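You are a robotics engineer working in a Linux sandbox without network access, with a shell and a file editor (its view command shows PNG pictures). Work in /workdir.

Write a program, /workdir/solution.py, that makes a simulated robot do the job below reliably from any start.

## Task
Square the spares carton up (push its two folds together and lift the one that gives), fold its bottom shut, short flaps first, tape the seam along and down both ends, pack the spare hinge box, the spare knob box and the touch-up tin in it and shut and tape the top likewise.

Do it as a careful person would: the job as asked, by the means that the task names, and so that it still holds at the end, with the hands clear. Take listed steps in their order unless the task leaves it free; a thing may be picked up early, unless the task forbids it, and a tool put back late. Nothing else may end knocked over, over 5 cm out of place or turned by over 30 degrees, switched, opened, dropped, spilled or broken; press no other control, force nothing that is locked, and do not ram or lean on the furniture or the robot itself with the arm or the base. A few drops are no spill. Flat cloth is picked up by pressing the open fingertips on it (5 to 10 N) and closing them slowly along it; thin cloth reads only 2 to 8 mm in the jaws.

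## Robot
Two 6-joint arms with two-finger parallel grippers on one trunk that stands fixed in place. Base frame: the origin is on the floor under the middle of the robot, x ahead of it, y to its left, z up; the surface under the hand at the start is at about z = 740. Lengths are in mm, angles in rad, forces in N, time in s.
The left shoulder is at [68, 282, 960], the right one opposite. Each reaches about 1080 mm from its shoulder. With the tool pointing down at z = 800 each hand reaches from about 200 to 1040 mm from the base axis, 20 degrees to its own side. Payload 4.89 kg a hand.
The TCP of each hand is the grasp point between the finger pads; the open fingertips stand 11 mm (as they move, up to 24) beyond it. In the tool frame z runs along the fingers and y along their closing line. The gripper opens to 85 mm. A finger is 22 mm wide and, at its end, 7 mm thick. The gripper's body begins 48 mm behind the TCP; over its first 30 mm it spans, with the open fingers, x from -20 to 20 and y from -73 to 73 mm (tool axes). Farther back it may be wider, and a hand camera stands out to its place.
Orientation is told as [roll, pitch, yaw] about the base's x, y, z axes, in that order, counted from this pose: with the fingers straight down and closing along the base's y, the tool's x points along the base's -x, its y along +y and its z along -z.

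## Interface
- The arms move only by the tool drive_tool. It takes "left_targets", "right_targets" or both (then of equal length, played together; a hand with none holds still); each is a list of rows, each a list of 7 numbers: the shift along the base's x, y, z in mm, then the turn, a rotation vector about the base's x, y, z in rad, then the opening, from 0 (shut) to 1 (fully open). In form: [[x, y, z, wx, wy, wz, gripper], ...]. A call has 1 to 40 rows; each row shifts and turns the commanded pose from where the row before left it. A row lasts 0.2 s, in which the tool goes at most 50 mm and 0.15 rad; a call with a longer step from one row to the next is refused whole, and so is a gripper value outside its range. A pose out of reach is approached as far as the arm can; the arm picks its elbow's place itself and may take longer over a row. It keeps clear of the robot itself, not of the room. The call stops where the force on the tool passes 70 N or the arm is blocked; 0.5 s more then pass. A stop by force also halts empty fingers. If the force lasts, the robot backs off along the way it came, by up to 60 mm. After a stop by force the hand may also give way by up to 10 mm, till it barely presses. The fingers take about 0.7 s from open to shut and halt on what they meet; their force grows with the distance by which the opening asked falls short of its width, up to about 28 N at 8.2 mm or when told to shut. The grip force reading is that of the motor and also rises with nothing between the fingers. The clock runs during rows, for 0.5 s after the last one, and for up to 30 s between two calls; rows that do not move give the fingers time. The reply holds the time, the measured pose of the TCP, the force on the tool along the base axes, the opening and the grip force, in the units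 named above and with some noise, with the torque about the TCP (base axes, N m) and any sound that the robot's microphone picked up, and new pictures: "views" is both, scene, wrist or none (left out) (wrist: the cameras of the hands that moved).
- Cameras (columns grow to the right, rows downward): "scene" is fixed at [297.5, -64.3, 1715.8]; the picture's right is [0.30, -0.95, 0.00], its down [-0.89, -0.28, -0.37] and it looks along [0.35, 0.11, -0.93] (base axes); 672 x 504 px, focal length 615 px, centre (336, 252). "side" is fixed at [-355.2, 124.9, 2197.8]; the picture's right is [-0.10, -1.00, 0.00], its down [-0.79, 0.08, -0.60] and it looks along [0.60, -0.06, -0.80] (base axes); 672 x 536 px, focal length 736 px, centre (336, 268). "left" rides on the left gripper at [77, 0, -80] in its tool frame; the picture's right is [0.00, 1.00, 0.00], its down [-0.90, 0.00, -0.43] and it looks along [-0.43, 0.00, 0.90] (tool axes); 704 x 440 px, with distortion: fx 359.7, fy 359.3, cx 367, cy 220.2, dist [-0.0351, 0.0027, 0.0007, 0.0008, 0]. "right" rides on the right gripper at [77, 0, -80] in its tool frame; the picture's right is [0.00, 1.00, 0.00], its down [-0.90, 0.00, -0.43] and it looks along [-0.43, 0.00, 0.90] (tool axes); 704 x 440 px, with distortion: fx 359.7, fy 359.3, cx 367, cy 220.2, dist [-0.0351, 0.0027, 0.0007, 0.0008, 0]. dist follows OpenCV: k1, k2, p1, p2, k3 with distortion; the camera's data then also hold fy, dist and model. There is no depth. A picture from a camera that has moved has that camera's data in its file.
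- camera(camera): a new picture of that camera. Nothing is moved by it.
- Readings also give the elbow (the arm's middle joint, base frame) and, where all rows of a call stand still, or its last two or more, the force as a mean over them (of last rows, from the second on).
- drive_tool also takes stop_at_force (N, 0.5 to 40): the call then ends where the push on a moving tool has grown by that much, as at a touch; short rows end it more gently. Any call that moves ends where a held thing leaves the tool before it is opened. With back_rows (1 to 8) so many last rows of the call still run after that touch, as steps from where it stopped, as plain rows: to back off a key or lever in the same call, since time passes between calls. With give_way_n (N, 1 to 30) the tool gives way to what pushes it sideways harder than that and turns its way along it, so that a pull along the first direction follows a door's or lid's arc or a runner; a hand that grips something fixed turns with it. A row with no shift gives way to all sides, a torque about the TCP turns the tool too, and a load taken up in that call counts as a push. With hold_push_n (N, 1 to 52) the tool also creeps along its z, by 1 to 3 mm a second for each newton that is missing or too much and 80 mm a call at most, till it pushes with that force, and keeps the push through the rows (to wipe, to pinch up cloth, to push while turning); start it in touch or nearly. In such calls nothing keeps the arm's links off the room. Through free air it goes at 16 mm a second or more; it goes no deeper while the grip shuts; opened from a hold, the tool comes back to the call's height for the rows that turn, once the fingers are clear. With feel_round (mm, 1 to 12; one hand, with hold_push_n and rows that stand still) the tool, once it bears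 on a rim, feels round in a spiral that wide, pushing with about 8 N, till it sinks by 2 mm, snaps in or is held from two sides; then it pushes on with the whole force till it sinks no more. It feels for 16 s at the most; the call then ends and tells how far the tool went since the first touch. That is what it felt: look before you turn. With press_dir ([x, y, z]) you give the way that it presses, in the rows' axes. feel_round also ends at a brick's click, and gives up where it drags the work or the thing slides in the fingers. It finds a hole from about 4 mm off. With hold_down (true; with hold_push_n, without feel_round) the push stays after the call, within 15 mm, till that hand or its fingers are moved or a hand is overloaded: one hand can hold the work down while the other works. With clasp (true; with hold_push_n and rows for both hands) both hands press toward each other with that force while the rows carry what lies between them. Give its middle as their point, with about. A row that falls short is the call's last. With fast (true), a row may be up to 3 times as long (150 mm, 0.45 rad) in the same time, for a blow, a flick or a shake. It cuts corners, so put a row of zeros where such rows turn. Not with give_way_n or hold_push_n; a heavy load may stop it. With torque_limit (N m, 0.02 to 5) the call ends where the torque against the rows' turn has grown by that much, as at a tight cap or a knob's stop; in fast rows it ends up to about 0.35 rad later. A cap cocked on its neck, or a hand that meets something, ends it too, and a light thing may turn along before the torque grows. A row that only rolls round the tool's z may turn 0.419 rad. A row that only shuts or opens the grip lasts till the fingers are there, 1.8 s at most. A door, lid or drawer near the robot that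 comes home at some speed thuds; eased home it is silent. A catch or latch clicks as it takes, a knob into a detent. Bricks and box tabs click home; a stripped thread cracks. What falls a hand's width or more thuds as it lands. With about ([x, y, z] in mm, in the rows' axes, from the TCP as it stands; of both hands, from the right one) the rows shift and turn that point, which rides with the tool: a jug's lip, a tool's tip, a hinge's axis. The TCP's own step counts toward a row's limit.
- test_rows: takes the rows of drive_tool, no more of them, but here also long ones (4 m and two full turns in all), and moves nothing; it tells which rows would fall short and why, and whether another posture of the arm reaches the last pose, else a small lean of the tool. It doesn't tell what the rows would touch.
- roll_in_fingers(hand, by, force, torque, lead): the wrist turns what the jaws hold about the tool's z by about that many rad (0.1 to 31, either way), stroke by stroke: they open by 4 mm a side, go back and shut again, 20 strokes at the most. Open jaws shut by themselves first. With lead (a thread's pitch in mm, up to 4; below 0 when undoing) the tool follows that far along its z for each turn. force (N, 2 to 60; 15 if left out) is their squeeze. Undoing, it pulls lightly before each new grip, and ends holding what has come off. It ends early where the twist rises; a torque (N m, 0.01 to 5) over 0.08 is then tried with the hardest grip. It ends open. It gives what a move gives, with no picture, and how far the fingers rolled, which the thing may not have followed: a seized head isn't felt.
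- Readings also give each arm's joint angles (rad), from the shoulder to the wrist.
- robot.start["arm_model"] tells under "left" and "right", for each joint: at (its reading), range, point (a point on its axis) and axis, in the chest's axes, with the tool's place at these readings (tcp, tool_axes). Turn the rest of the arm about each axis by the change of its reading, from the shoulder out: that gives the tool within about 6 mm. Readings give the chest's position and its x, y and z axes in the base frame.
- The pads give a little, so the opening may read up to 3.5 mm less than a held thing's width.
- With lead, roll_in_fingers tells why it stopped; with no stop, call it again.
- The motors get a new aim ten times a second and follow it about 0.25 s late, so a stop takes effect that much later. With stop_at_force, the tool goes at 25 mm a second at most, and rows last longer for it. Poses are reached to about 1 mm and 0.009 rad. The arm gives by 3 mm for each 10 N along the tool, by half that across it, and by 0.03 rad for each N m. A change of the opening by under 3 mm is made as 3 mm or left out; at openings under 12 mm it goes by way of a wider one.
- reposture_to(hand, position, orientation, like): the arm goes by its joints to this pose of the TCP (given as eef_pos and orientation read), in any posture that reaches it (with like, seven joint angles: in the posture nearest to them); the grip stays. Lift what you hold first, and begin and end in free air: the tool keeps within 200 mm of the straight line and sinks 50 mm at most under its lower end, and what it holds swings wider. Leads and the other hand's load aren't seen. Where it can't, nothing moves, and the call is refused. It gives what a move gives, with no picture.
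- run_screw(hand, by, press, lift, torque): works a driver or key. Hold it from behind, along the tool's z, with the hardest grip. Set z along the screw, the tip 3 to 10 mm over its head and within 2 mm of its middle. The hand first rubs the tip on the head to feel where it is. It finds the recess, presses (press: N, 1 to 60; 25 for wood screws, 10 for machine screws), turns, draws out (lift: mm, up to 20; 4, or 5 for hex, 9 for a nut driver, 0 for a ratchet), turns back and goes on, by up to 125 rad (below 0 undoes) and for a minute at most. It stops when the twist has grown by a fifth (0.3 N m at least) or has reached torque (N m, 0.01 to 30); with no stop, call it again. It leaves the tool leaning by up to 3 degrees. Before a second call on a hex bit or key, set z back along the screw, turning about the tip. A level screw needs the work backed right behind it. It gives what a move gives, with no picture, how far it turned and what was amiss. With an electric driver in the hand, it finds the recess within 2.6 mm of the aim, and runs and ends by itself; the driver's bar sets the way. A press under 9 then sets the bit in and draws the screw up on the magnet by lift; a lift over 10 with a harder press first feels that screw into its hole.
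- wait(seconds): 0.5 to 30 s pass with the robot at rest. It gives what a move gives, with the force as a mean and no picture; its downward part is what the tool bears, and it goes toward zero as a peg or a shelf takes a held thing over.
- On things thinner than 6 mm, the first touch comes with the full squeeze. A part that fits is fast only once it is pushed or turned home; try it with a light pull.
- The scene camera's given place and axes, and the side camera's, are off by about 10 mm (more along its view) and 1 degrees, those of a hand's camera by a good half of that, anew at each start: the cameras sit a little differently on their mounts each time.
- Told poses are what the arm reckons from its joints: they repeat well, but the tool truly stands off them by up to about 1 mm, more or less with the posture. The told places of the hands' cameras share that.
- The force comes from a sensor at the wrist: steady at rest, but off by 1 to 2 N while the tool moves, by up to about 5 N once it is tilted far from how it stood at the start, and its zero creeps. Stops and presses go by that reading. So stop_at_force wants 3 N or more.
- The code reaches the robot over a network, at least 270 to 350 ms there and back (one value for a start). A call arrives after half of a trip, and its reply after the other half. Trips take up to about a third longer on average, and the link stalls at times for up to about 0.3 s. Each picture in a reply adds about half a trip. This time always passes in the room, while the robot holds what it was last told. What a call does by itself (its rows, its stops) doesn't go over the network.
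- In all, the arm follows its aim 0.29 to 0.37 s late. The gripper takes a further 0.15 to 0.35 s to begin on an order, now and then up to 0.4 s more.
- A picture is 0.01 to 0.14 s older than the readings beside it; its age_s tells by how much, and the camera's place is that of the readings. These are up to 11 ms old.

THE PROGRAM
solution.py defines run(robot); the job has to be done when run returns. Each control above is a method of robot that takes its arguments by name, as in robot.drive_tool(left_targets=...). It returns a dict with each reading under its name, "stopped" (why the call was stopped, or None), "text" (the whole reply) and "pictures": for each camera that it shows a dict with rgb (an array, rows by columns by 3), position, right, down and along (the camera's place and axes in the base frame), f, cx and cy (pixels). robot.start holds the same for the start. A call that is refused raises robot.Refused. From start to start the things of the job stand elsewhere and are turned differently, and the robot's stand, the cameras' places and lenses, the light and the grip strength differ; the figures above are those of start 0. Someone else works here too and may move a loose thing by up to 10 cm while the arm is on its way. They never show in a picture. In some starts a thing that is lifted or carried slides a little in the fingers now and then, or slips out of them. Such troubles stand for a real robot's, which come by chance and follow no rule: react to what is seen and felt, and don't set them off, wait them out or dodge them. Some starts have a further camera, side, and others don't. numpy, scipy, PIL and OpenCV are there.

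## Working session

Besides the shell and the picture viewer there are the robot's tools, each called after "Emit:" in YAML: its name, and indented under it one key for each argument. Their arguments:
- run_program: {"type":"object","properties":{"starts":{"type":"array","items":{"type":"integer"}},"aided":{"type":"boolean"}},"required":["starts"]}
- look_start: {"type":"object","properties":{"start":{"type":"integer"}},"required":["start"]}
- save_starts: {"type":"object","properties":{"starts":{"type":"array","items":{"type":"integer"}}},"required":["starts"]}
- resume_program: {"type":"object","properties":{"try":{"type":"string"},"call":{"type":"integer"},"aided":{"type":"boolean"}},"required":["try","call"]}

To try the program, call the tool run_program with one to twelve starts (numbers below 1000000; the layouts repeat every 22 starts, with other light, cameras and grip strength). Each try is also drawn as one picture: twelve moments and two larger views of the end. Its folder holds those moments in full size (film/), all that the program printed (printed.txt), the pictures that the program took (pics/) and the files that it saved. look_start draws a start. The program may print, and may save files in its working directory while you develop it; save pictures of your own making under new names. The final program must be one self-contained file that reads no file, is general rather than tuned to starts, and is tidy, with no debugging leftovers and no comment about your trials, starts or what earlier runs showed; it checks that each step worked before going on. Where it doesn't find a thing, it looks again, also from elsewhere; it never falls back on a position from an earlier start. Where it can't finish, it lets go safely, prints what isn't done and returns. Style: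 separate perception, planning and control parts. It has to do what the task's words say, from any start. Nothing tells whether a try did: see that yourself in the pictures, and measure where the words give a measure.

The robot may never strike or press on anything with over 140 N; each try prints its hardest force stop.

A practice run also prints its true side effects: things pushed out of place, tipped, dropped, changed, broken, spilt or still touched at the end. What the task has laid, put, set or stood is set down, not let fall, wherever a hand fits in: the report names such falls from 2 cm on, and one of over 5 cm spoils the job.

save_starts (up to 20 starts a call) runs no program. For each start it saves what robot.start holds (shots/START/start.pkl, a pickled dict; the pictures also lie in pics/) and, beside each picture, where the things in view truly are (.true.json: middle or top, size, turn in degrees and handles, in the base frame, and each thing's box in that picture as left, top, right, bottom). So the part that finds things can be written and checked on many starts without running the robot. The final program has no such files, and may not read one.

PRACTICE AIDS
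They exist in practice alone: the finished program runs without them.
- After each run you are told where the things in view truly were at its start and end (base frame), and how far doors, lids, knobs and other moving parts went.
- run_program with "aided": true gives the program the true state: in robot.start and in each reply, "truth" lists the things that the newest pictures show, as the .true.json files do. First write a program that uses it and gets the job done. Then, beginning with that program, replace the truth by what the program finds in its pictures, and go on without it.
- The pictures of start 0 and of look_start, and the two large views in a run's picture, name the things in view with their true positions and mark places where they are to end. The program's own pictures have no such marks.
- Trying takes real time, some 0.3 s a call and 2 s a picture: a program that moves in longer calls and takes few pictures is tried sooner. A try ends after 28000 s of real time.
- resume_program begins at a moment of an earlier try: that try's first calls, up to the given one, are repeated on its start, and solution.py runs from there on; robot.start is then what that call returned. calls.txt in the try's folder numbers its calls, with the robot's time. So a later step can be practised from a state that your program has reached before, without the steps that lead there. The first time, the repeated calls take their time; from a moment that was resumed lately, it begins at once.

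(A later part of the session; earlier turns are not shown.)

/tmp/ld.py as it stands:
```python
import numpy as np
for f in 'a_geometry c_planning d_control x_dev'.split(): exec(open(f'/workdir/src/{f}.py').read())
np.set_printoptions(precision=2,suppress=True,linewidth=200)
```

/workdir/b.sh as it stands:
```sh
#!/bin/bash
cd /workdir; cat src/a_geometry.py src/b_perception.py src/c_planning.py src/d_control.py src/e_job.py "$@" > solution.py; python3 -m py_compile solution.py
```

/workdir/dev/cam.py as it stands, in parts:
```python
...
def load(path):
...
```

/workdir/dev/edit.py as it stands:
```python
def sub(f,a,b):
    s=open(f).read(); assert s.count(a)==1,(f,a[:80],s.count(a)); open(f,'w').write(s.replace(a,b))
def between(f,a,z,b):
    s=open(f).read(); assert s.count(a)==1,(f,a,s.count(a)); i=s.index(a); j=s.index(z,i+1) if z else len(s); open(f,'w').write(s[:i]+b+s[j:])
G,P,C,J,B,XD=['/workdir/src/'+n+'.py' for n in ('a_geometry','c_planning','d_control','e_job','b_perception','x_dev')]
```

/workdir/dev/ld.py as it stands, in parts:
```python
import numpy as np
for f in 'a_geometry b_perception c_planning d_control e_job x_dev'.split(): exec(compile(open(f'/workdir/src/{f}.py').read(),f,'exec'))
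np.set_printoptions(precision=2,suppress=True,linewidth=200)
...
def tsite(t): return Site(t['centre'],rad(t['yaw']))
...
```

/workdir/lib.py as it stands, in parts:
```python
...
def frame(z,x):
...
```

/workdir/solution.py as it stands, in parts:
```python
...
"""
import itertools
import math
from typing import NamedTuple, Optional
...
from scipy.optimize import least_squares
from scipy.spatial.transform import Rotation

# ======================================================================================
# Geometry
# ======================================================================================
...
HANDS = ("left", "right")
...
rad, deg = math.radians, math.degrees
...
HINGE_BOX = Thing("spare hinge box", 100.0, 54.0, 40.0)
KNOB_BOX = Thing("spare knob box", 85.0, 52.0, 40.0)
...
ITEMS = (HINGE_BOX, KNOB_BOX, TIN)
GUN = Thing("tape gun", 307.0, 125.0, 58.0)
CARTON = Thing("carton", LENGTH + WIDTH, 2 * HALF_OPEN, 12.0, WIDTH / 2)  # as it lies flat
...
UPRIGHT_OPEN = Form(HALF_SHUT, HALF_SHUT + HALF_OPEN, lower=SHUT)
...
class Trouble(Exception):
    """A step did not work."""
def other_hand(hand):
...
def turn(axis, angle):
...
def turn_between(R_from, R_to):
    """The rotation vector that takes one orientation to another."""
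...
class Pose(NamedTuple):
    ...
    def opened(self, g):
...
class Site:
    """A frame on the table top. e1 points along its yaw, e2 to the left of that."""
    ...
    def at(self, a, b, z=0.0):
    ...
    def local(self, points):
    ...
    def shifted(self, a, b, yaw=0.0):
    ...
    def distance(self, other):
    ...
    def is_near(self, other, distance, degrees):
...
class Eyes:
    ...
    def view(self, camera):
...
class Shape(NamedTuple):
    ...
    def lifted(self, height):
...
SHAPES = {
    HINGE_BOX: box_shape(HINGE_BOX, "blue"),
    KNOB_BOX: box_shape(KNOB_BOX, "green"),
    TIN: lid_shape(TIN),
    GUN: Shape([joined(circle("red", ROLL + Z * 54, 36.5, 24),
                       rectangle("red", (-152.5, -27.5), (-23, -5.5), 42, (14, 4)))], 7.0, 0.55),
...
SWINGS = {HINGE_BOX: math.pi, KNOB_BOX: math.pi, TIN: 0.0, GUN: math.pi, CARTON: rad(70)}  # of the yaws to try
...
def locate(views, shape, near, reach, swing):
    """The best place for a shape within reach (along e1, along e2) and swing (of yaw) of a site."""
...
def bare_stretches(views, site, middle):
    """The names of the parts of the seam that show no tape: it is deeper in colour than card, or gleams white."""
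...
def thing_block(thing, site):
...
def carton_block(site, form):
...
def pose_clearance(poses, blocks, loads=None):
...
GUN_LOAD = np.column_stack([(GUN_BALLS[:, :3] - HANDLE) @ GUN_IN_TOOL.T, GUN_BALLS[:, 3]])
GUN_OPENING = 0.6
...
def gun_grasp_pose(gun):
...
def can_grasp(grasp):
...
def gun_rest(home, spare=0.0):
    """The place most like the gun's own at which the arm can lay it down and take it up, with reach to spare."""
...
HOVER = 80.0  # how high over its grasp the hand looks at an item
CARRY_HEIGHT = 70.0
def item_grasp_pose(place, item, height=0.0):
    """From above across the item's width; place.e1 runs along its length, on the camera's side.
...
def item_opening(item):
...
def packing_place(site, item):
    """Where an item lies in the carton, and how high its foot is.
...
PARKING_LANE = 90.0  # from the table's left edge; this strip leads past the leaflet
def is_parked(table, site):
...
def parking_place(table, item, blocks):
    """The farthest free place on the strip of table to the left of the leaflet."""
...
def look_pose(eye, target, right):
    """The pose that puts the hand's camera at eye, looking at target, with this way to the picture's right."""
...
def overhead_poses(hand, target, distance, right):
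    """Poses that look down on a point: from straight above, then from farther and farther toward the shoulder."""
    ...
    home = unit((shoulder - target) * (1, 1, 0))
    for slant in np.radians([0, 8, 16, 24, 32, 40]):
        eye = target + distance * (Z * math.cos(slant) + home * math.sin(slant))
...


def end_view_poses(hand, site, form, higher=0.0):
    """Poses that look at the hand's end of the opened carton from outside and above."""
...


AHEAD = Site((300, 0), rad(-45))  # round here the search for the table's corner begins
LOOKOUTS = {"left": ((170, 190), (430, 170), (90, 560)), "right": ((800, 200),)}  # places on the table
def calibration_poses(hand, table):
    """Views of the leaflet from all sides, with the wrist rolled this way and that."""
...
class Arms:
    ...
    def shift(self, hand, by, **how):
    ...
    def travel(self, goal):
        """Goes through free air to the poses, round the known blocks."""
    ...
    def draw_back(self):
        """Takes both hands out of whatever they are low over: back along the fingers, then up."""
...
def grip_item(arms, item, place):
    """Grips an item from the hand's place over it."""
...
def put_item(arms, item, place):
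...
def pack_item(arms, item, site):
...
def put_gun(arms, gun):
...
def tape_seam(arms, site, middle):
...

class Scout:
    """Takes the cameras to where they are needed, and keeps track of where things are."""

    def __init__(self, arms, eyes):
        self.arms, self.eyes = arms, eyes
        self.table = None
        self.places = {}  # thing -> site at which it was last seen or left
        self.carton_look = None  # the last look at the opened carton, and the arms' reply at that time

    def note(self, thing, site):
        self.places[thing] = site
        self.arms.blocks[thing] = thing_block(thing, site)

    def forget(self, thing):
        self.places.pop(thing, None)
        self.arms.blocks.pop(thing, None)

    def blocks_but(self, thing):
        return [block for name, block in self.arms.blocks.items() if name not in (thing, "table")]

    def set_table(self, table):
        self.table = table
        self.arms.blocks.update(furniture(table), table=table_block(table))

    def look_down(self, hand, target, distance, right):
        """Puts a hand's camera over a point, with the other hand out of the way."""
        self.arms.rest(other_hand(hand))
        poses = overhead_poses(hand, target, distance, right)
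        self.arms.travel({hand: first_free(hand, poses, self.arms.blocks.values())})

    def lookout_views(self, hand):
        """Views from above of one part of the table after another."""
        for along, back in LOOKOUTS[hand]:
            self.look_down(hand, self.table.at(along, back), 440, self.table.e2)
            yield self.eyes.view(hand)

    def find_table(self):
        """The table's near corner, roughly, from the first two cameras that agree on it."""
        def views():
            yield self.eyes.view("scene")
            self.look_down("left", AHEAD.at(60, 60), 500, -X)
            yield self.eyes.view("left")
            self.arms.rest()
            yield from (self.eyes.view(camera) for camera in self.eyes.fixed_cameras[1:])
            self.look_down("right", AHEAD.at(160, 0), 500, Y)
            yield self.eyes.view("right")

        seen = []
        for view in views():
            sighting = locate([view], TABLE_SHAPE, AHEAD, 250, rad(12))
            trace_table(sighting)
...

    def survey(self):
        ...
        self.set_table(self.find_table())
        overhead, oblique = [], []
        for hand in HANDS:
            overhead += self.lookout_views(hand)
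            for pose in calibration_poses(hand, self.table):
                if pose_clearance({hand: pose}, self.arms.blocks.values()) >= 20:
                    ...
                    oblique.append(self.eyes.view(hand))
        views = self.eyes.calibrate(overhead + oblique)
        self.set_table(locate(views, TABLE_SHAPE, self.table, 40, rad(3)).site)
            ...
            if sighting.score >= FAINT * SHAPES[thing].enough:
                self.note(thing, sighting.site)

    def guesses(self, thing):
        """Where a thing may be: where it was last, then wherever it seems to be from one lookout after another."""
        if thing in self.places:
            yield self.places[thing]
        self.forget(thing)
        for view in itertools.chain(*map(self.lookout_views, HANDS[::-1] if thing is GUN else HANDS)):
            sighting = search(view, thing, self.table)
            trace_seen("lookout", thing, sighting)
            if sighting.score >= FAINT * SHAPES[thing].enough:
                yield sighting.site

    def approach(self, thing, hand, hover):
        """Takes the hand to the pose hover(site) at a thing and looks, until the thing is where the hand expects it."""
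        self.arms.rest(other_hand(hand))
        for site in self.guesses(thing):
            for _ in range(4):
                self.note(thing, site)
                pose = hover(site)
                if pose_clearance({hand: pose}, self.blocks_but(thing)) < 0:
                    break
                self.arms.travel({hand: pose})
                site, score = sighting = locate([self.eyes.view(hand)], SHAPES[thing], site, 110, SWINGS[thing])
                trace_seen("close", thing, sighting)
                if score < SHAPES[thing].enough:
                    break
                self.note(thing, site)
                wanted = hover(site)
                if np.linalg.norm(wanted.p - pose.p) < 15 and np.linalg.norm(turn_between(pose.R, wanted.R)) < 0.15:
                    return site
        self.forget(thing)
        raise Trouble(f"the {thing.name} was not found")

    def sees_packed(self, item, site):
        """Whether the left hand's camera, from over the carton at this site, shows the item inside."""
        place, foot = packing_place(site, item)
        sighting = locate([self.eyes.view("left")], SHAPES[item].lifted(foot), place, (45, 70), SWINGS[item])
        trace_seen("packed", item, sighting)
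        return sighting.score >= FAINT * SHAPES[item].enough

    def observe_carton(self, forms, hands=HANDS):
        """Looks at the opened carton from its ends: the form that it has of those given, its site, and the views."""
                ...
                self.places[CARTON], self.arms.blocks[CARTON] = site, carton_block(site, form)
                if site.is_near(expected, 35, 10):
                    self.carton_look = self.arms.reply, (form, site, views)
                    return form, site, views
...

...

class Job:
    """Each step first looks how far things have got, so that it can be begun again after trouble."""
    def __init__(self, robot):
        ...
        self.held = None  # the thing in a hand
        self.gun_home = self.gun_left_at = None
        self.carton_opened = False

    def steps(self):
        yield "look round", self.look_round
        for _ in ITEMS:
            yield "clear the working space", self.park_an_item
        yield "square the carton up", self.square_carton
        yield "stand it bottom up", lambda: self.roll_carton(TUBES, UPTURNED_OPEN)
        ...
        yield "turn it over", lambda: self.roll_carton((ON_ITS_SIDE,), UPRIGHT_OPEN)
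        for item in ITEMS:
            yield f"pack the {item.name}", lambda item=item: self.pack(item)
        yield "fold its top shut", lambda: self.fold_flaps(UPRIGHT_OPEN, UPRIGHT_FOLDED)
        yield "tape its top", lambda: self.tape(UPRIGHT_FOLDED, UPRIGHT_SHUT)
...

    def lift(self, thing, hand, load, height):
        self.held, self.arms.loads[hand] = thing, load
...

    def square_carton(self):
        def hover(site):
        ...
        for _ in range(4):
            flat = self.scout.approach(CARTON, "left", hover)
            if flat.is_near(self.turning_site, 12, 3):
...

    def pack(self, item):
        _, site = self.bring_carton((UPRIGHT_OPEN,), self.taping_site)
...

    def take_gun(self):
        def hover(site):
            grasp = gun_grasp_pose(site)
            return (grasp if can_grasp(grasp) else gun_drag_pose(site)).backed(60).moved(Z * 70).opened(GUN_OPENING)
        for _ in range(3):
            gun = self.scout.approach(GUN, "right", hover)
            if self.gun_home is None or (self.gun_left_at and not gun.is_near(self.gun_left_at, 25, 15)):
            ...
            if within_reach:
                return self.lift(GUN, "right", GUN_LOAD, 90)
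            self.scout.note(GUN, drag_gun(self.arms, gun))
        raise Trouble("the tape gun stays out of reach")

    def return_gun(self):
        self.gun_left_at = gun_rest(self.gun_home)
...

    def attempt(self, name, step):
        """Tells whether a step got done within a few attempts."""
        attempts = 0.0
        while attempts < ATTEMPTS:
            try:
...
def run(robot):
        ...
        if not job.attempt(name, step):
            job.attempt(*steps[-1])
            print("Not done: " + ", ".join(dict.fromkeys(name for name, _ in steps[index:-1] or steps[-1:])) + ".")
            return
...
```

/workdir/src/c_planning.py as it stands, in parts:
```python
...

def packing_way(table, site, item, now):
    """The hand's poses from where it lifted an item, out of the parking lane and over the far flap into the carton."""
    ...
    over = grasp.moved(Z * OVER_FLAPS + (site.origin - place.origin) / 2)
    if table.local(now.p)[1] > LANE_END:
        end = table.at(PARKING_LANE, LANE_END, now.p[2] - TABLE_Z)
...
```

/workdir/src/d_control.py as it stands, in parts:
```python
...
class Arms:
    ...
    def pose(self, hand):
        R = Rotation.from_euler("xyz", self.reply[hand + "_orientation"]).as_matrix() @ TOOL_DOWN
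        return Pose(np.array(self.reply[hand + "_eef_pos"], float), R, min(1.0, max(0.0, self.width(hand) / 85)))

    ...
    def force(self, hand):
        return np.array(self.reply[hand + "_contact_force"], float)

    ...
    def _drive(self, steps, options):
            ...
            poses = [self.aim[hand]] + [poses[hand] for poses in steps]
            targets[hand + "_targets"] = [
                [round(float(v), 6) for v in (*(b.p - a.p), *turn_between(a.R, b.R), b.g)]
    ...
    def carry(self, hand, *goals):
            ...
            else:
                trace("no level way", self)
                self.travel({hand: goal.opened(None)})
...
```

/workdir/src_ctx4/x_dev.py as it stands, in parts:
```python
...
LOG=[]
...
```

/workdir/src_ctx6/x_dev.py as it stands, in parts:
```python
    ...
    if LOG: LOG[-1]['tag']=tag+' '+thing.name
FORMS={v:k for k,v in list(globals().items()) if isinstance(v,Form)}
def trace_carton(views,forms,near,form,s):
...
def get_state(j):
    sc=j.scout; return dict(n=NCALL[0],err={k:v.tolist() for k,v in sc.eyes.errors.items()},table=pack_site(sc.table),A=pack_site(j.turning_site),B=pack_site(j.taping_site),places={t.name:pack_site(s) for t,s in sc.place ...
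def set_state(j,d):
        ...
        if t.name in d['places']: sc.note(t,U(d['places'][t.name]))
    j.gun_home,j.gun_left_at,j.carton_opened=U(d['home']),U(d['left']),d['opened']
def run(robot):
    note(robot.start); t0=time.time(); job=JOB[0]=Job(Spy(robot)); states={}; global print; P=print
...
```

```bash
cd /workdir; cat > /tmp/e3.py <<'E'
exec(open('/workdir/dev/edit.py').read())
sub(G,'import itertools\n','import contextlib\nimport itertools\n')
between(P,'    for slant in np.radians([0, 8, 16','def end_view_poses','''    for slant, farther in itertools.product(np.radians([0, 8, 16, 24, 32, 40]), (0, 90)):
        eye = target + aside + (distance + farther) * (Z * math.cos(slant) + home * math.sin(slant))
        for roll in (0, 180, 30, -30, 150, -150):
            yield look_pose(eye, target, turn(Z, rad(roll)) @ right)


''')
between(J,'class Scout:','    def set_table','''class Scout:
    """Takes the cameras to where they are needed, and keeps track of where things are."""

    def __init__(self, arms, eyes):
        self.arms, self.eyes = arms, eyes
        self.table = None
        self.places = {}  # thing -> site at which it was last seen or left
        self.lost = {}  # thing -> point near which it lies in an unknown pose, or None
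        self.packed = set()
        self.carton_form, self.carton_forms = None, ()  # as it was last seen, and as it might have been then
        self.carton_look = None  # the last look at the opened carton, and the arms' reply at that time

    def note(self, thing, site, foot=0.0):
        self.places[thing] = site
        self.arms.blocks[thing] = thing_block(thing, flat_pose(thing, site, foot))
        self.lost.pop(thing, None)

    def note_packed(self, item):
        self.note(item, *packing_place(self.places[CARTON], item))
        self.packed.add(item)

    def forget(self, thing):
        self.places.pop(thing, None)
        self.arms.blocks.pop(thing, None)
        self.packed.discard(thing)

    def lose(self, thing, point):
        """Notes that a thing lies somehow near a point, and that the items put away there may have been knocked."""
        self.forget(thing)
        knocked = {item: self.places[item].origin for item in ITEMS[::-1]
                   if item in self.places and self.places[item].distance(Site(point, 0)) < 200
                   and (self.carton_form is UPRIGHT_OPEN or item not in self.packed)}
        self.lost = {thing: point} | knocked | self.lost | {thing: point}

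    def over_carton(self, point, margin=0.0):
        block = self.arms.blocks.get(CARTON)
        return bool(block) and (np.abs((point - block.middle) @ block.R) < block.half + margin)[:2].all()

    def in_carton(self, point, margin=0.0):
        return self.carton_form is UPRIGHT_OPEN and self.over_carton(point, margin)

    def blocks_but(self, *things):
        return [block for name, block in self.arms.blocks.items() if name not in (*things, "table")]

    def boards_but(self, thing):
        """The same blocks, but with the opened carton as separate walls and flaps."""
        if not self.carton_form:
            return self.blocks_but(thing)
        return self.blocks_but(thing, CARTON) + carton_boards(self.places[CARTON], self.carton_form)

''')
between(J,'    def look_down(self','    def lookout_views','''    def look_down(self, hand, *how):
        """A view from over a point, with the other hand out of the way; the arguments are those of overhead_poses."""
        self.arms.rest(other_hand(hand))
        self.arms.travel({hand: first_free(hand, overhead_poses(hand, *how), self.arms.blocks.values())})
        return self.eyes.view(hand)

''')
between(J,'    def lookout_views','    def find_table','''    def lookout_views(self, hand):
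        """Views from above of one part of the table after another."""
        for along, back in LOOKOUTS[hand]:
            yield self.look_down(hand, self.table.at(along, back), 440, self.table.e2)

    def oblique_views(self, hand):
        for pose in calibration_poses(hand, self.table):
            if pose_clearance({hand: pose}, self.arms.blocks.values()) >= 20:
                self.arms.travel({hand: pose})
                yield self.eyes.view(hand)

    def views_all_round(self):
        """The lookouts' views, and oblique ones."""
        overhead, oblique = [], []
        for hand in HANDS:
            overhead += self.lookout_views(hand)
            oblique += self.oblique_views(hand)
        return overhead, oblique

''')
sub(J,'''            self.look_down("left", AHEAD.at(60, 60), 500, -X)
            yield self.eyes.view("left")
''','''            yield self.look_down("left", AHEAD.at(60, 60), 500, -X)
''')
sub(J,'''            self.look_down("right", AHEAD.at(160, 0), 500, Y)
            yield self.eyes.view("right")
''','''            yield self.look_down("right", AHEAD.at(160, 0), 500, Y)
''')
between(J,'''        overhead, oblique = [], []
        for hand in HANDS:
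            overhead += self.lookout_views(hand)
            for pose''','        views = self.eyes.calibrate','''        overhead, oblique = self.views_all_round()
''')
sub(J,'''                self.note(thing, sighting.site)

    def guesses''','''                self.note(thing, sighting.site)
        for thing in BODIES.keys() - self.places.keys():
            self.lost[thing] = self.rough_place(thing, views)

    def rough_place(self, thing, views):
        """Where on the whole table a thing seems to lie, in whatever pose; or None."""
        pose, score = BodyFit(thing, views, self.boards_but(thing)).find(self.table.at(400, 300), 700)
        trace_body("rough", thing, pose, score)
        return pose.p if score >= BODY_SEEN / 2 else None

    def views_round(self, thing, point):
        """Views of a point from four sides; into the carton they are steep enough to show its floor."""
        frame, (height, along, across) = self.table, (430, 170, 130) if thing is GUN else (290, 230, 200)
        if self.in_carton(point):
            frame, (height, along, across) = self.places[CARTON], (max(height, 320), 160, 85)
        views = []
        for aside in (frame.e1 * along, frame.e2 * across, -frame.e1 * along, -frame.e2 * across):
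            with contextlib.suppress(Trouble):
                views.append(self.look_down(thing.hand, point, height, frame.e2, aside))
        return views

    def inspect(self, thing):
        """The pose of a lost thing, looked for near where it was lost and then everywhere."""
        def focus(point, margin=0.0):
            return self.places[CARTON].at(0, 0, 20) if self.in_carton(point, margin) else point

        def guesses(point):
            if point is not None:
                point = Site(point, 0).at(0, 0, 20)
                yield focus(point, 60)
                yield point
            point = self.rough_place(thing, sum(self.views_all_round(), []))
            if point is not None:
                yield focus(point)

        for point in guesses(self.lost[thing]):
            for _ in range(3):
                pose, score = BodyFit(thing, self.views_round(thing, point), self.boards_but(thing)).find(point, 300)
                trace_body("inspect", thing, pose, score)
                if score < BODY_SEEN / 2:
                    break
                if score >= BODY_SEEN and np.linalg.norm(focus(pose.p) - point) < 70:
                    self.arms.blocks[thing], self.lost[thing] = thing_block(thing, pose), pose.p
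                    return pose
                point = focus(pose.p)
        raise Trouble(f"the {thing.name} was not found")

    def guesses''')
between(J,'    def approach(self','    def observe_carton','''    def approach(self, thing, hover):
        """Takes the hand to the pose hover(site) at a thing and looks, until the thing is where the hand expects it."""
        hand, last = thing.hand, self.places.get(thing)
        self.arms.rest(other_hand(hand))
        for site in self.guesses(thing):
            for _ in range(4):
                self.note(thing, site)
                pose = hover(site)
                if pose_clearance({hand: pose}, self.blocks_but(thing)) < TIGHT:
                    break
                self.arms.travel({hand: pose})
                site = self.look_closely(thing, site)
                if site is None:
                    break
                wanted = hover(site)
                if np.linalg.norm(wanted.p - pose.p) < 15 and np.linalg.norm(turn_between(pose.R, wanted.R)) < 0.15:
                    return site
        self.forget(thing)
        if thing in BODIES:
            self.lost[thing] = last and last.origin
        raise Trouble(f"the {thing.name} was not found lying flat and free")

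    def look_closely(self, thing, near):
        """The site of a thing that lies flat under its hand's camera, or None."""
        site, score = sighting = locate([self.eyes.view(thing.hand)], SHAPES[thing], near, 110, SWINGS[thing])
        trace_seen("close", thing, sighting)
        if score < SHAPES[thing].enough:
            return None
        self.note(thing, site)
        return site

    def sees_packed(self, item):
        """Whether the left hand's camera, from over the item's place in the carton, shows it standing there."""
        place, foot = packing_place(self.places[CARTON], item)
        site, score = sighting = locate([self.eyes.view("left")], SHAPES[item].lifted(foot), place, 30, SWINGS[item])
        trace_seen("packed", item, sighting)
        return score >= SHAPES[item].enough and is_packed(item, flat_pose(item, site, foot), self.places[CARTON])

''')
sub(J,'''                if site.is_near(expected, 35, 10):
''','''                self.carton_form, self.carton_forms = form, forms
                if site.is_near(expected, 35, 10):
''')
# ------------------------------------------------------------------ job
between(J,'        self.gun_home = self.gun_left_at = None','    def steps','''        self.gun_home = None
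        self.gun_left_at = None  # where it was last seen at home; None while it is away
        self.carton_opened = False

''')
sub(J,'''        for _ in ITEMS:
            yield "clear the working space", self.park_an_item
''','''        for count in range(len(ITEMS)):
            yield "clear the working space", lambda count=count: self.park_items(count + 1)
''')
sub(J,'''        for item in ITEMS:
            yield f"pack the {item.name}", lambda item=item: self.pack(item)
''','''        for count, item in enumerate(ITEMS):
            yield f"pack the {item.name}", lambda count=count: self.pack_items(ITEMS[:count + 1])
''')
between(J,'    def lift(self','    def square_carton','''    def lift(self, thing, pose, height):
        """Lifts the gripped thing, whose middle has this pose."""
        self.held, hand = thing, thing.hand
        self.arms.loads[hand] = thing_balls(thing, self.arms.aim[hand].inverse().then(pose))
        self.scout.forget(thing)
        self.arms.shift(hand, Z * height, step=20)

    def take(self, item):
        def hover(site):
            return item_grasp_pose(self.grasp_for(item, site)[0], item, HOVER).opened(item_opening(item))

        place, _ = self.grasp_for(item, self.scout.approach(item, hover))
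        grip_item(self.arms, item, place)
        self.lift(item, flat_pose(item, place), CARRY_HEIGHT)

    def park_held_item(self):
        item, table = self.held, self.scout.table
        place = parking_place(table, item, self.scout.blocks_but(item))
        if not in_lane(table, self.arms.aim["left"].p):
            self.arms.carry("left", item_grasp_pose(table.shifted(PARKING_LANE, LANE_END, math.pi), item, CARRY_HEIGHT))
        put_item(self.arms, item, place)
        if not self.scout.look_closely(item, place):
            raise Trouble(f"the {item.name} does not stand where it was put")
        self.held = None

    def park_items(self, count):
        """Moves items out of the working space, the easiest to take first, until so many are parked."""
        places, table = self.scout.places, self.scout.table
        for _ in ITEMS:
            waiting = [item for item in ITEMS if not is_parked(table, places[item])]
            if len(ITEMS) - len(waiting) >= count:
                return
            self.take(max(waiting, key=lambda item: min(self.grasp_for(item, places[item])[1], 8)
                          + table.local(places[item].origin)[1] / 100))
            self.park_held_item()

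''')
sub(J,'self.scout.approach(CARTON, "left", hover)','self.scout.approach(CARTON, hover)')
sub(J,'''                self.carton_opened = False
        for _ in range(4):''','''                self.carton_opened, self.scout.carton_form = False, None
        for _ in range(4):''')
between(J,'    def pack(self, item)','    def take_gun','''    def pack_items(self, items):
        for item in items:
            if item not in self.scout.packed:
                _, site = self.bring_carton((UPRIGHT_OPEN,), self.taping_site)
                self.take(item)
                pack_item(self.arms, item, *packing_way(self.scout.table, site, item, self.arms.aim["left"]))
                if not self.scout.sees_packed(item):
                    raise Trouble(f"the {item.name} is not seen at its place in the carton")
                self.held = None
                self.scout.note_packed(item)

''')
sub(J,'self.scout.approach(GUN, "right", hover)','self.scout.approach(GUN, hover)')
sub(J,'''    def take_gun(self):
''','''    def take_gun(self):
        """Lifts the tape gun in the working grip, and tells where it lay."""
''')
sub(J,'''                return self.lift(GUN, "right", GUN_LOAD, 90)
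''','''                self.lift(GUN, flat_pose(GUN, gun), GUN_CARRY)
                return gun
''')
between(J,'    def return_gun(self)','    def attempt(self','''    def note_gun(self, site):
        if self.gun_home and site.is_near(self.gun_home, 38, 22):
            self.gun_left_at = site

    def return_gun(self):
        rest = gun_rest(self.gun_home)
        put_gun(self.arms, rest)
        site = self.scout.look_closely(GUN, rest)
        if site:
            self.held = None
            self.note_gun(site)
        if not self.gun_left_at:
            raise Trouble("the tape gun does not lie at its place")

    def bare_parts(self, before, after):
        """The names of the parts of the seam that are still to be taped."""
        self.bring_carton((before, after), self.taping_site)
        form, site, views = self.scout.observe_carton((before, after))
        return bare_stretches(views, site, form.middle) if form is after else ["the flaps"]

    def tape(self, before, after):
        if self.bare_parts(before, after):
            gun = self.take_gun()
            _, site, _ = self.scout.observe_carton((before, after), ["left"])
            if not site.is_near(self.taping_site, 25, 5):
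                raise Trouble("the carton has left its place")
            staging = staging_poses(site, after.top, gun)
            tape_seam(self.arms, site, after.middle, staging)
            self.arms.blocks[CARTON] = carton_block(site, after)
            self.arms.carry("right", *staging[1::-1])
            self.return_gun()
            bare = self.bare_parts(before, after)
            if bare:
                raise Trouble("the tape is missing on " + " and ".join(bare))
        elif not self.gun_left_at:
            self.take_gun()
            self.return_gun()

    def has_room(self, thing, site):
        """Whether a thing that lies flat at this site can be taken in the usual way."""
        if thing is not GUN:
            return self.grasp_for(thing, site)[1] >= 0
        grasp = gun_grasp_pose(site).opened(GUN_OPENING)
        return can_grasp(grasp) and room_at("right", grasp, self.scout.blocks_but(GUN)) >= 0

    def set_right(self, thing, pose):
        """Notes where a lost thing lies if it can stay so; else moves it to a better place or pose, to be seen again."""
        scout, site = self.scout, site_under(pose)
        inside = thing in ITEMS and scout.in_carton(pose.p)
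        if inside and is_packed(thing, pose, scout.places[CARTON]):
            for item in (HINGE_BOX, KNOB_BOX) if thing is KNOB_BOX else (thing,):  # the one shows that the other bears it
                scout.note_packed(item)
            return
        flat = angle_between(pose.R[:, 2], Z) < rad(8) and foot_height(thing, pose) < 6 and not scout.over_carton(pose.p)
        rescue = None
        if not (flat and self.has_room(thing, site)):
            near = gun_rest(self.gun_home) if thing is GUN and self.gun_home else site
            blocks = scout.blocks_but(thing)
            rescue = plan_rescue(thing, pose, spare_spots(thing, scout.table, near, blocks), blocks, scout.boards_but(thing))
        trace_rescue(thing, pose, flat, rescue)
        if rescue:
            self.lift(thing, pose, grip_fallen(self.arms, thing.hand, rescue))
            put_fallen(self.arms, thing.hand, rescue.release)
            self.held = None
            scout.lost[thing] = self.arms.released_at
        elif flat:
            scout.note(thing, site)
            if thing is GUN:
                self.note_gun(site)
        else:
            raise Trouble(f"the {thing.name} lies where the hand cannot take it")

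    def recover(self):
        """Finds the lost things, and sees to it that they lie where and how the steps can take them."""
        if self.scout.lost and self.scout.carton_form:
            with contextlib.suppress(Trouble):
                self.scout.observe_carton(self.scout.carton_forms, ["left"])
        for _ in range(10):
            if not self.scout.lost:
                return
            thing = next(iter(self.scout.lost))
            self.set_right(thing, self.scout.inspect(thing))
        raise Trouble("a fallen thing does not stay as it is put")

    def tidy_up(self, in_its_place):
        """After trouble: takes the hands out of the work and sets down what they hold, in its place or anywhere."""
        self.arms.draw_back()
        if self.arms.loads:
            if not in_its_place or self.held in self.scout.lost:
                put_anywhere(self.arms, self.held.hand)
            elif self.held is GUN:
                self.return_gun()
            else:
                self.park_held_item()
        if self.held:
            self.scout.lose(self.held, self.arms.released_at)
            self.held = None

''')
between(J,'    def attempt(self','def run(robot)','''    def attempt(self, name, step, attempts=ATTEMPTS):
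        """Tells whether a step got done within a few attempts."""
        while attempts > 0:
            try:
                self.recover()
                step()
                return True
            except (Trouble, self.arms.robot.Refused) as trouble:
                print(f"Trouble in the step '{name}': {trouble}.")
                attempts -= 0.3 if isinstance(trouble, Slipped) else 1.0  # a slip says little about the next attempt
            for in_its_place in (True, False, False):
                try:
                    self.tidy_up(in_its_place)
                    break
                except (Trouble, self.arms.robot.Refused) as trouble:
                    print(f"Trouble in letting go: {trouble}.")
            else:
                return False
        return False

    def give_up(self):
        """Leaves the hands empty and clear, as far as that can be done."""
        with contextlib.suppress(Trouble, self.arms.robot.Refused):
            self.tidy_up(in_its_place=False)
            self.arms.rest()


''')
sub(J,'            job.attempt(*steps[-1])\n','            job.give_up()\n')
sub(J,'class Job:','''ATTEMPTS = 5


class Job:''')
sub(J,'def attempt(self, name, step, attempts=ATTEMPTS):\n        """Tells whether a step got done within a few attempts."""\n','def attempt(self, name, step):\n        """Tells whether a step got done within a few attempts."""\n        attempts = ATTEMPTS\n')
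sub(P,'''def packing_way(table''','''def in_lane(table, point):
    along, back, _ = table.local(point)
    return along < 170 and back > LANE_END


def packing_way(table''')
sub(P,'    if table.local(now.p)[1] > LANE_END:','    if in_lane(table, now.p):')
# ------------------------------------------------------------------ dev
sub(XD,'FORMS={v:k','''def trace_body(tag,thing,pose,score):
    t=[t for t in LASTTRUTH if t['name']==TN.get(thing.name,thing.name)] or [TRUTH.get(TN.get(thing.name,thing.name))]; t=t[0]; tb=JOB[0].scout.table
    x='err %s truetilt %s yaw %s'%(pose.p-t['centre'],t['tilt'],t['yaw']) if t else ''
    say(' ',tag,thing.name,'#%d'%NCALL[0],'table',tb.local(pose.p),'up',np.round(pose.R[2],2).tolist(),'yaw%.0f foot%.0f s%.2f'%(deg(site_under(pose).yaw),foot_height(thing,pose),score),x)
    if LOG: LOG[-1].update(tag=tag+' '+thing.name,pose=(pose.p,pose.R),boards=[tuple(b) for b in JOB[0].scout.boards_but(thing)])
def trace_rescue(thing,pose,flat,r):
    tb=JOB[0].scout.table
    if not r: return say('  no rescue; flat',flat)
    g=pose.inverse().then(r.way_in[-1]); rest=r.release.then(g.inverse())
    say('  rescue',thing.name,'grip',g.p,'z',np.round(g.R[:,2],2).tolist(),'lean%.0f w%.0f'%(deg(angle_between(r.way_in[-1].R[:,2],-Z)),r.width),'to',tb.local(rest.p),'up',np.round(rest.R[2],2).tolist(),'lean%.0f'%deg(angle_between(r.release.R[:,2],-Z)))
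FORMS={v:k''')
sub(XD,"opened=j.carton_opened,","opened=j.carton_opened,packed=[t.name for t in sc.packed],form=FORMS.get(sc.carton_form),lost={t.name:p if p is None else list(p) for t,p in sc.lost.items()},")
sub(XD,"    j.gun_home,j.gun_left_at,j.carton_opened=","""    if d.get('form'): sc.carton_form=globals()[d['form']]; sc.carton_forms=(sc.carton_form,); j.arms.blocks[CARTON]=carton_block(sc.places[CARTON],sc.carton_form)
    for t in (*ITEMS,GUN):
        if t.name in d.get('packed',()): sc.note_packed(t)
        if t.name in d.get('lost',()): sc.lost[t]=d['lost'][t.name] and np.array(d['lost'][t.name])
    j.gun_home,j.gun_left_at,j.carton_opened=""")
E
python3 /tmp/e3.py && ./b.sh src/x_dev.py && cat > dev/lint.py <<'E'
import ast,sys,builtins
src=open(sys.argv[1]).read(); tree=ast.parse(src)
defined=set(dir(builtins)); used={}
for n in ast.walk(tree):
    if isinstance(n,(ast.FunctionDef,ast.ClassDef)): defined.add(n.name)
    elif isinstance(n,ast.arg): defined.add(n.arg)
    elif isinstance(n,ast.alias): defined.add((n.asname or n.name).split('.')[0])
    elif isinstance(n,ast.ExceptHandler) and n.name: defined.add(n.name)
    elif isinstance(n,ast.Name):
        if isinstance(n.ctx,ast.Store): defined.add(n.id)
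        else: used[n.id]=n.lineno
print('undefined',{k:v for k,v in used.items() if k not in defined})
attrs={n.attr for n in ast.walk(tree) if isinstance(n,ast.Attribute)}
print('unused',sorted(k for k in defined-set(dir(builtins)) if k not in used and k not in attrs))
print('long lines',[i+1 for i,l in enumerate(src.split('\n')) if len(l)>124], 'lines',src.count('\n'))
E
cat > dev/final.py <<'E'
import re
s=''.join(open(f'/workdir/src/{n}.py').read() for n in 'a_geometry b_perception c_planning d_control e_job'.split())
s=''.join(l for l in s.splitlines(True) if not re.match(r'\s*(trace\w*|note_roll)\(',l))
s=s.replace('site, score = sighting = ','site, score = ')
s=re.sub(r'\n+(# ={80,}\n#.*\n# ={80,}\n)',lambda m:'\n\n\n'+m.group(1),s).replace('import Rotation\n\n\n#','import Rotation\n\n#')
open('/workdir/solution.py','w').write(s.rstrip()+'\n'); compile(s,'s','exec')
E
python3 dev/final.py; python3 dev/lint.py solution.py; python3 --version
```

```text
undefined {}
unused ['_', '__init__', 'deg', 'run']
long lines [300, 628, 629, 719, 1334, 1335, 1429, 2016, 2232, 2457] lines 2532
Python 3.13.15
```

```bash
cd /workdir; ls shots | head -30 | tr '\n' ' '; ls shots/0 shots/0/pics; cat > /tmp/t5.py <<'E'
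exec(open('/workdir/dev/ld.py').read())
import json,glob,time
def truth(k):
    T={}
    for f in glob.glob(f'/workdir/shots/{k}/**/*.true.json',recursive=True):
        d=json.load(open(f)); d=d if isinstance(d,list) else d.get('things') or list(d.values())[0]
        for t in d: T[t['name']]=t
    return T
GP=json.load(open('/workdir/gunpos.json')); print(GP if isinstance(GP,list) else list(GP.items())[:3])
print({k:len(truth(k)) for k in range(22)}); print(truth(0).keys())
E
python3 /tmp/t5.py
```

```text
0 1 10 11 12 13 14 15 16 17 18 19 2 20 21 22 23 24 25 26 27 28 29 3 30 31 32 33 34 35 shots/0:
pics
start.pkl

shots/0/pics:
000_left.json
000_left.png
000_left.true.json
000_right.json
000_right.png
000_right.true.json
000_scene.json
000_scene.png
000_scene.true.json
000_side.json
000_side.png
000_side.true.json
[('0', [980.1109348250245, -317.8386758513172, 769.0]), ('1', [933.5784667067137, -428.68008405624124, 769.0]), ('2', [1011.4228750063669, -422.23583083718404, 769.0])]
{0: 14, 1: 16, 2: 13, 3: 14, 4: 14, 5: 14, 6: 16, 7: 15, 8: 13, 9: 13, 10: 13, 11: 15, 12: 12, 13: 12, 14: 13, 15: 12, 16: 15, 17: 16, 18: 12, 19: 14, 20: 11, 21: 9}
dict_keys(['spares carton', 'spare hinge box', 'spares carton inside', 'spare knob box', 'touch-up tin', 'spares carton back bottom flap', 'spares carton back wall', 'spares carton front bottom flap', 'spares carton left bottom flap', 'spares carton back top flap', 'spares carton left wall', 'red tape gun', 'spares carton front top flap', 'spares carton left top flap'])
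```

```bash
cd /workdir; cat > dev/lay.py <<'E'
exec(open('/workdir/dev/ld.py').read())
import json,glob,time
def truth(k):
    T={}
    for kk in (k+22,k):
      for f in glob.glob(f'/workdir/shots/{kk}/**/*.true.json',recursive=True):
        d=json.load(open(f)); d=d if isinstance(d,list) else d.get('things') or list(d.values())[0]
        for t in d: T[t['name']]=t
    return T
GP=json.load(open('/workdir/gunpos.json'))
def layout(k):
    T=truth(k); g=T.get('red tape gun') or dict(centre=GP[str(k)],yaw=55)
    table=Site(Site(g['centre'],rad(-45)).at(-816,-219),rad(-45)); return T,table,tsite(g)
class FakeRobot:
    class Refused(Exception): pass
    def __init__(s):
        s.P={h:rest_pose(h).opened(1.0) for h in HANDS}; s.start=s.reply(); s.rows=0; s.top=0
    def reply(s,stopped=None):
        r=dict(stopped=stopped,time_s=0,pictures={})
        for h,p in s.P.items(): r.update({h+'_eef_pos':p.p,h+'_orientation':Rotation.from_matrix(p.R@TOOL_DOWN.T).as_euler('xyz'),h+'_width':85*p.g+12,h+'_contact_force':np.zeros(3)})
        return r
    def drive_tool(s,**k):
        for h in HANDS:
            for r in k.get(h+'_targets',[]):
                p=s.P[h]; s.P[h]=Pose(p.p+r[:3],turn_by(r[3:6])@p.R,r[6]); s.rows+=1; s.top=max(s.top,s.P[h].p[2]-740)
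                assert np.linalg.norm(r[:3])<=50 and np.linalg.norm(r[3:6])<=.15
        return s.reply()
    def put(s,arms,**poses):
        s.P.update(poses); arms.reply=s.reply(); arms.aim.update(poses)
    def stat(s):
        x='%d/%.0f'%(s.rows,s.top); s.rows=s.top=0; return x
def trace(tag,arms,truth=False):
    if tag.startswith('no level'): print('<NOLEVEL>',end='')
E
cat > /tmp/t6.py <<'E'
exec(open('/workdir/dev/lay.py').read())
for k in range(22):
    T,table,gun=layout(k); r=FakeRobot(); arms=Arms(r); sc=Scout(arms,None); sc.set_table(table); A,Bs=choose_sites(table)
    print(k,'s_c%.0f'%table.local(Bs.origin)[0],end=' ')
    its=[i for i in ITEMS if i.name in T]
    for i in its: sc.note(i,tsite(T[i.name]))
    sc.note(GUN,gun); t0=time.time()
    try:
        for i in sorted(its,key=lambda i:-table.local(sc.places[i].origin)[1]):
            place,room=choose_grasp(i,sc.places[i],sc.blocks_but(i),arms.aim['left']); g=item_grasp_pose(place,i).opened(.55)
            r.put(arms,left=g.moved(Z*CARRY_HEIGHT)); arms.loads['left']=thing_balls(i,g.inverse().then(flat_pose(i,place))); sc.forget(i)
            pl=parking_place(table,i,sc.blocks_but(i))
            arms.carry('left',item_grasp_pose(table.shifted(PARKING_LANE,LANE_END,math.pi),i,CARRY_HEIGHT),item_grasp_pose(pl,i,CARRY_HEIGHT)); sc.note(i,pl); print(r.stat(),end=' ')
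        print('| pack',end=' '); sc.places[CARTON]=Bs; arms.blocks[CARTON]=carton_block(Bs,UPRIGHT_OPEN)
        for i in its:
            place,room=choose_grasp(i,sc.places[i],sc.blocks_but(i),end_view_poses('left',Bs,UPRIGHT_OPEN).__next__()); g=item_grasp_pose(place,i).opened(.55)
            r.put(arms,left=g.moved(Z*CARRY_HEIGHT)); arms.loads['left']=thing_balls(i,g.inverse().then(flat_pose(i,place))); sc.forget(i)
            arms.carry('left',*packing_way(table,Bs,i,arms.aim['left'])[0]); print(r.stat(),end=' ')
        del arms.loads['left']; print('| gun',end=' '); sc.forget(GUN)
        for form,after in ((UPTURNED_FOLDED,UPTURNED_SHUT),(UPRIGHT_FOLDED,UPRIGHT_SHUT)):
            arms.blocks[CARTON]=carton_block(Bs,form); rest=gun_rest(gun,0 if can_grasp(gun_grasp_pose(gun)) else 20)
            r.put(arms,right=gun_grasp_pose(rest).moved(Z*GUN_CARRY).opened(0),left=seam_hold_pose(Bs,form.middle)); arms.loads['right']=GUN_LOAD
            st=staging_poses(Bs,after.top,rest)
            for p in st: arms.carry('right',p); print(r.stat(),end=' ')
            arms.blocks[CARTON]=carton_block(Bs,after)
            r.put(arms,right=taping_pose(Bs,-160,after.top+70,5),left=side_hold_pose(Bs,form.middle,30).backed(60))
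            for p in (*st[1::-1],gun_grasp_pose(gun_rest(gun)).moved(Z*GUN_CARRY)): arms.carry('right',p); print(r.stat(),end=' ')
            print(';',end=' ')
    except Trouble as e: print('TROUBLE',e,end='')
    print('%.0fs'%(time.time()-t0))
E
python3 /tmp/t6.py
```

```text
0 s_c360 26/82 22/95 27/82 | pack 39/247 42/247 36/260 | gun 11/74 <NOLEVEL>31/279 16/279 29/442 <NOLEVEL>31/270 11/74 ; 11/74 <NOLEVEL>31/244 16/244 24/360 <NOLEVEL>31/237 11/74 ; 1s
1 s_c360 27/95 36/82 22/82 | pack 40/247 43/247 38/260 | gun 11/74 <NOLEVEL>40/279 16/279 29/442 <NOLEVEL>40/269 11/74 ; 11/74 <NOLEVEL>40/244 16/244 24/360 45/244 11/74 ; 1s
2 s_c300 38/82 20/95 20/82 | pack 41/247 49/247 43/260 | gun 13/74 <NOLEVEL>43/279 16/279 29/442 <NOLEVEL>47/271 13/74 ; 13/74 <NOLEVEL>43/244 16/244 24/360 <NOLEVEL>47/324 13/74 ; 1s
3 s_c280 27/95 22/82 27/82 | pack 46/247 41/247 46/260 | gun 16/114 <NOLEVEL>43/279 16/279 29/442 <NOLEVEL>47/271 16/114 ; 16/114 <NOLEVEL>43/244 16/244 24/360 44/244 16/114 ; 1s
4 s_c280 27/95 22/82 23/82 | pack 41/247 44/247 46/260 | gun 16/114 <NOLEVEL>43/279 16/279 29/442 <NOLEVEL>47/271 16/114 ; 16/114 <NOLEVEL>43/244 16/244 24/360 44/244 16/114 ; 1s
5 s_c260 27/95 22/82 28/82 | pack 41/247 44/247 46/260 | gun 17/114 <NOLEVEL>43/279 16/279 29/442 <NOLEVEL>47/271 17/114 ; 17/114 <NOLEVEL>43/244 16/244 24/360 <NOLEVEL>47/324 17/114 ; 1s
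6 s_c260 22/82 28/95 22/82 | pack 39/247 42/247 36/260 | gun 15/74 <NOLEVEL>31/279 16/279 29/442 <NOLEVEL>31/270 15/74 ; 15/74 <NOLEVEL>31/244 16/244 24/360 <NOLEVEL>31/237 15/74 ; 1s
7 s_c320 27/95 43/82 25/82 | pack 39/247 37/247 39/260 | gun 13/74 <NOLEVEL>31/279 16/279 29/442 <NOLEVEL>31/270 13/74 ; 13/74 <NOLEVEL>31/244 16/244 24/360 <NOLEVEL>31/237 13/74 ; 1s
8 s_c260 32/82 23/82 24/95 | pack 44/247 42/247 33/260 | gun 15/74 <NOLEVEL>31/279 16/279 29/442 <NOLEVEL>31/270 15/74 ; 15/74 <NOLEVEL>31/244 16/244 24/360 <NOLEVEL>31/237 15/74 ; 1s
9 s_c240 33/82 22/95 23/82 | pack 41/247 49/247 43/260 | gun 18/114 <NOLEVEL>43/279 16/279 29/442 <NOLEVEL>47/271 18/114 ; 18/114 <NOLEVEL>43/244 16/244 24/360 44/244 18/114 ; 1s
10 s_c300 27/95 36/82 23/82 | pack 41/247 44/247 46/260 | gun 13/74 <NOLEVEL>43/279 16/279 29/442 <NOLEVEL>47/271 13/74 ; 13/74 <NOLEVEL>43/244 16/244 24/360 <NOLEVEL>47/324 13/74 ; 1s
11 s_c320 27/95 28/82 24/82 | pack 41/247 44/247 41/260 | gun 13/74 <NOLEVEL>43/279 16/279 29/442 <NOLEVEL>47/271 13/74 ; 13/74 <NOLEVEL>43/244 16/244 24/360 44/244 13/74 ; 1s
12 s_c180 31/95 20/82 25/82 | pack 44/247 39/247 39/260 | gun 17/74 <NOLEVEL>33/279 16/279 29/442 <NOLEVEL>33/271 17/74 ; 17/74 <NOLEVEL>33/244 16/244 24/360 <NOLEVEL>33/238 17/74 ; 1s
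13 s_c280 34/82 23/95 23/82 | pack 39/247 42/247 36/260 | gun 14/74 <NOLEVEL>31/279 16/279 29/442 <NOLEVEL>31/270 14/74 ; 14/74 <NOLEVEL>31/244 16/244 24/360 <NOLEVEL>31/237 14/74 ; 1s
14 s_c280 23/82 22/95 22/82 | pack 39/247 42/247 36/260 | gun 14/74 <NOLEVEL>31/279 16/279 29/442 <NOLEVEL>31/270 14/74 ; 14/74 <NOLEVEL>31/244 16/244 24/360 <NOLEVEL>31/237 14/74 ; 1s
15 s_c180 37/82 22/82 21/95 | pack 47/247 44/247 33/260 | gun 17/74 <NOLEVEL>31/279 16/279 29/442 <NOLEVEL>31/270 17/74 ; 17/74 <NOLEVEL>31/244 16/244 24/360 <NOLEVEL>31/237 17/74 ; 1s
16 s_c180 24/95 20/82 22/82 | pack 39/247 42/247 39/260 | gun 17/74 <NOLEVEL>31/279 16/279 29/442 <NOLEVEL>31/270 17/74 ; 17/74 <NOLEVEL>31/244 16/244 24/360 <NOLEVEL>31/237 17/74 ; 1s
17 s_c180 27/95 45/82 25/82 | pack 39/247 42/247 39/260 | gun 17/74 <NOLEVEL>31/279 16/279 29/442 <NOLEVEL>31/270 18/74 ; 17/74 <NOLEVEL>31/244 16/244 24/360 <NOLEVEL>31/237 18/74 ; 1s
18 s_c180 22/82 25/82 25/95 | pack 47/247 44/247 33/260 | gun 17/74 <NOLEVEL>32/279 16/279 29/442 <NOLEVEL>32/271 17/74 ; 17/74 <NOLEVEL>32/244 16/244 24/360 <NOLEVEL>32/237 17/74 ; 1s
19 s_c180 31/95 21/82 23/82 | pack 39/247 42/247 39/260 | gun 17/74 <NOLEVEL>32/279 16/279 29/442 <NOLEVEL>32/271 17/74 ; 17/74 <NOLEVEL>32/244 16/244 24/360 <NOLEVEL>32/237 17/74 ; 1s
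20 s_c300 23/95 31/82 23/82 | pack 41/247 44/247 46/260 | gun 13/74 <NOLEVEL>43/279 16/279 29/442 <NOLEVEL>47/271 13/74 ; 13/74 <NOLEVEL>43/244 16/244 24/360 44/244 13/74 ; 1s
21 s_c280 31/95 20/82 26/82 | pack 39/247 37/247 39/260 | gun 14/74 <NOLEVEL>31/279 16/279 29/442 <NOLEVEL>31/270 14/74 ; 14/74 <NOLEVEL>31/244 16/244 24/360 <NOLEVEL>31/237 14/74 ; 1s
```

```bash
cd /workdir; cat > /tmp/t7.py <<'E'
exec(open('/workdir/dev/lay.py').read())
for k in (0,2,5,12):
    T,table,gun=layout(k); A,Bs=choose_sites(table); print(k,deg(Bs.yaw))
    for after in (UPTURNED_SHUT,UPRIGHT_SHUT):
        st=staging_poses(Bs,after.top,gun_rest(gun))
        bl=[*furniture(table).values(),table_block(table),carton_block(Bs,after)]
        for n,p in zip(('flat','last','first','old last','far'),(*st,taping_pose(Bs,168,after.top+110,-10),taping_pose(Bs,-136,after.top-66,-10))):
            print('  ',n,joints_for('right',p),'%.0f'%pose_clearance({'right':p.opened(0)},bl,{'right':GUN_LOAD}),p.p)
E
python3 /tmp/t7.py
```

```text
0 -37.0
   flat [-0.15  0.86  1.6   2.92  0.84  2.21] -29 [ 834.65 -238.98  814.  ]
   last [ 0.    0.58  1.75  3.39  1.38 -1.17] 106 [ 834.65 -238.98 1018.54]
   first [-0.18  0.67  1.2   1.82  0.7  -0.93] 39 [ 834.65 -238.98 1018.54]
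   old last [ 0.38  0.09  1.91  3.06  1.71 -0.98] 86 [ 628.49  -83.63 1193.5 ]
   far [ 1.05  0.37  2.07  3.34  2.27 -0.58] -7 [ 385.71   99.32 1017.5 ]
   flat [-0.15  0.86  1.6   2.92  0.84  2.21] -29 [ 834.65 -238.98  814.  ]
   last [ 0.    0.64  1.76  3.46  1.38 -1.17] 85 [ 834.65 -238.98  984.04]
   first [-0.18  0.69  1.25  1.89  0.7  -0.93] 39 [ 834.65 -238.98  984.04]
   old last [ 0.38  0.2   2.02  3.29  1.71 -0.98] 75 [ 628.49  -83.63 1112.  ]
   far [ 1.05  0.56  2.1   3.55  2.27 -0.58] -7 [385.71  99.32 936.  ]
2 -49.0
   flat [-0.34  0.76  1.78  2.83  0.77  1.97] 16 [ 784.92 -347.91  814.  ]
   last [-0.13  0.47  1.95  3.48  1.45 -1.13] 108 [ 784.92 -347.91 1018.54]
   first [-0.35  0.49  1.51  1.99  0.7  -0.87] 39 [ 784.92 -347.91 1018.54]
   old last [ 0.34  0.01  1.99  3.05  1.86 -0.9 ] 98 [ 615.57 -153.1  1193.5 ]
   far [ 1.02  0.39  2.01  3.17  2.41 -0.4 ] -7 [ 416.13   76.34 1017.5 ]
   flat [-0.34  0.76  1.78  2.83  0.77  1.97] 16 [ 784.92 -347.91  814.  ]
   last [-0.13  0.53  1.96  3.57  1.45 -1.13] 85 [ 784.92 -347.91  984.04]
   first [-0.35  0.52  1.55  2.06  0.7  -0.87] 39 [ 784.92 -347.91  984.04]
   old last [ 0.34  0.12  2.11  3.28  1.86 -0.9 ] 81 [ 615.57 -153.1  1112.  ]
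   far [ 1.02  0.56  2.05  3.38  2.41 -0.4 ] -7 [416.13  76.34 936.  ]
5 -49.0
   flat [-0.34  0.76  1.77  2.82  0.77  1.96] 16 [ 785.44 -350.88  814.  ]
   last [-0.13  0.47  1.95  3.48  1.45 -1.13] 108 [ 785.44 -350.88 1018.54]
   first [-0.36  0.49  1.5   1.98  0.7  -0.87] 39 [ 785.44 -350.88 1018.54]
   old last [ 0.34  0.01  1.99  3.05  1.86 -0.9 ] 98 [ 616.09 -156.06 1193.5 ]
   far [ 1.02  0.38  2.02  3.18  2.41 -0.41] -7 [ 416.65   73.37 1017.5 ]
   flat [-0.34  0.76  1.77  2.82  0.77  1.96] 16 [ 785.44 -350.88  814.  ]
   last [-0.13  0.53  1.96  3.57  1.45 -1.13] 85 [ 785.44 -350.88  984.04]
   first [-0.36  0.52  1.54  2.06  0.7  -0.87] 39 [ 785.44 -350.88  984.04]
   old last [ 0.34  0.12  2.11  3.28  1.86 -0.9 ] 81 [ 616.09 -156.06 1112.  ]
   far [ 1.02  0.56  2.06  3.39  2.41 -0.41] -7 [416.65  73.37 936.  ]
12 -37.0
   flat [-0.02  0.92  1.54  3.1   0.99  2.52] -28 [ 853.68 -172.31  814.  ]
   last [ 0.11  0.65  1.62  3.34  1.48 -1.11] 108 [ 853.68 -172.31 1018.54]
   first [-0.09  0.73  1.12  1.91  0.7  -0.79] 39 [ 853.68 -172.31 1018.54]
   old last [ 0.49  0.22  1.75  3.03  1.81 -0.93] 69 [ 647.52  -16.96 1193.5 ]
   far [ 1.08  0.49  1.87  3.24  2.3  -0.55] -7 [ 404.74  165.99 1017.5 ]
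   flat [-0.02  0.92  1.54  3.1   0.99  2.52] -28 [ 853.68 -172.31  814.  ]
   last [ 0.11  0.7   1.63  3.41  1.48 -1.11] 85 [ 853.68 -172.31  984.04]
   first [-0.09  0.76  1.17  1.98  0.7  -0.79] 39 [ 853.68 -172.31  984.04]
   old last [ 0.49  0.32  1.86  3.23  1.81 -0.93] 66 [ 647.52  -16.96 1112.  ]
   far [ 1.08  0.65  1.9   3.42  2.3  -0.55] -7 [404.74 165.99 936.  ]
```

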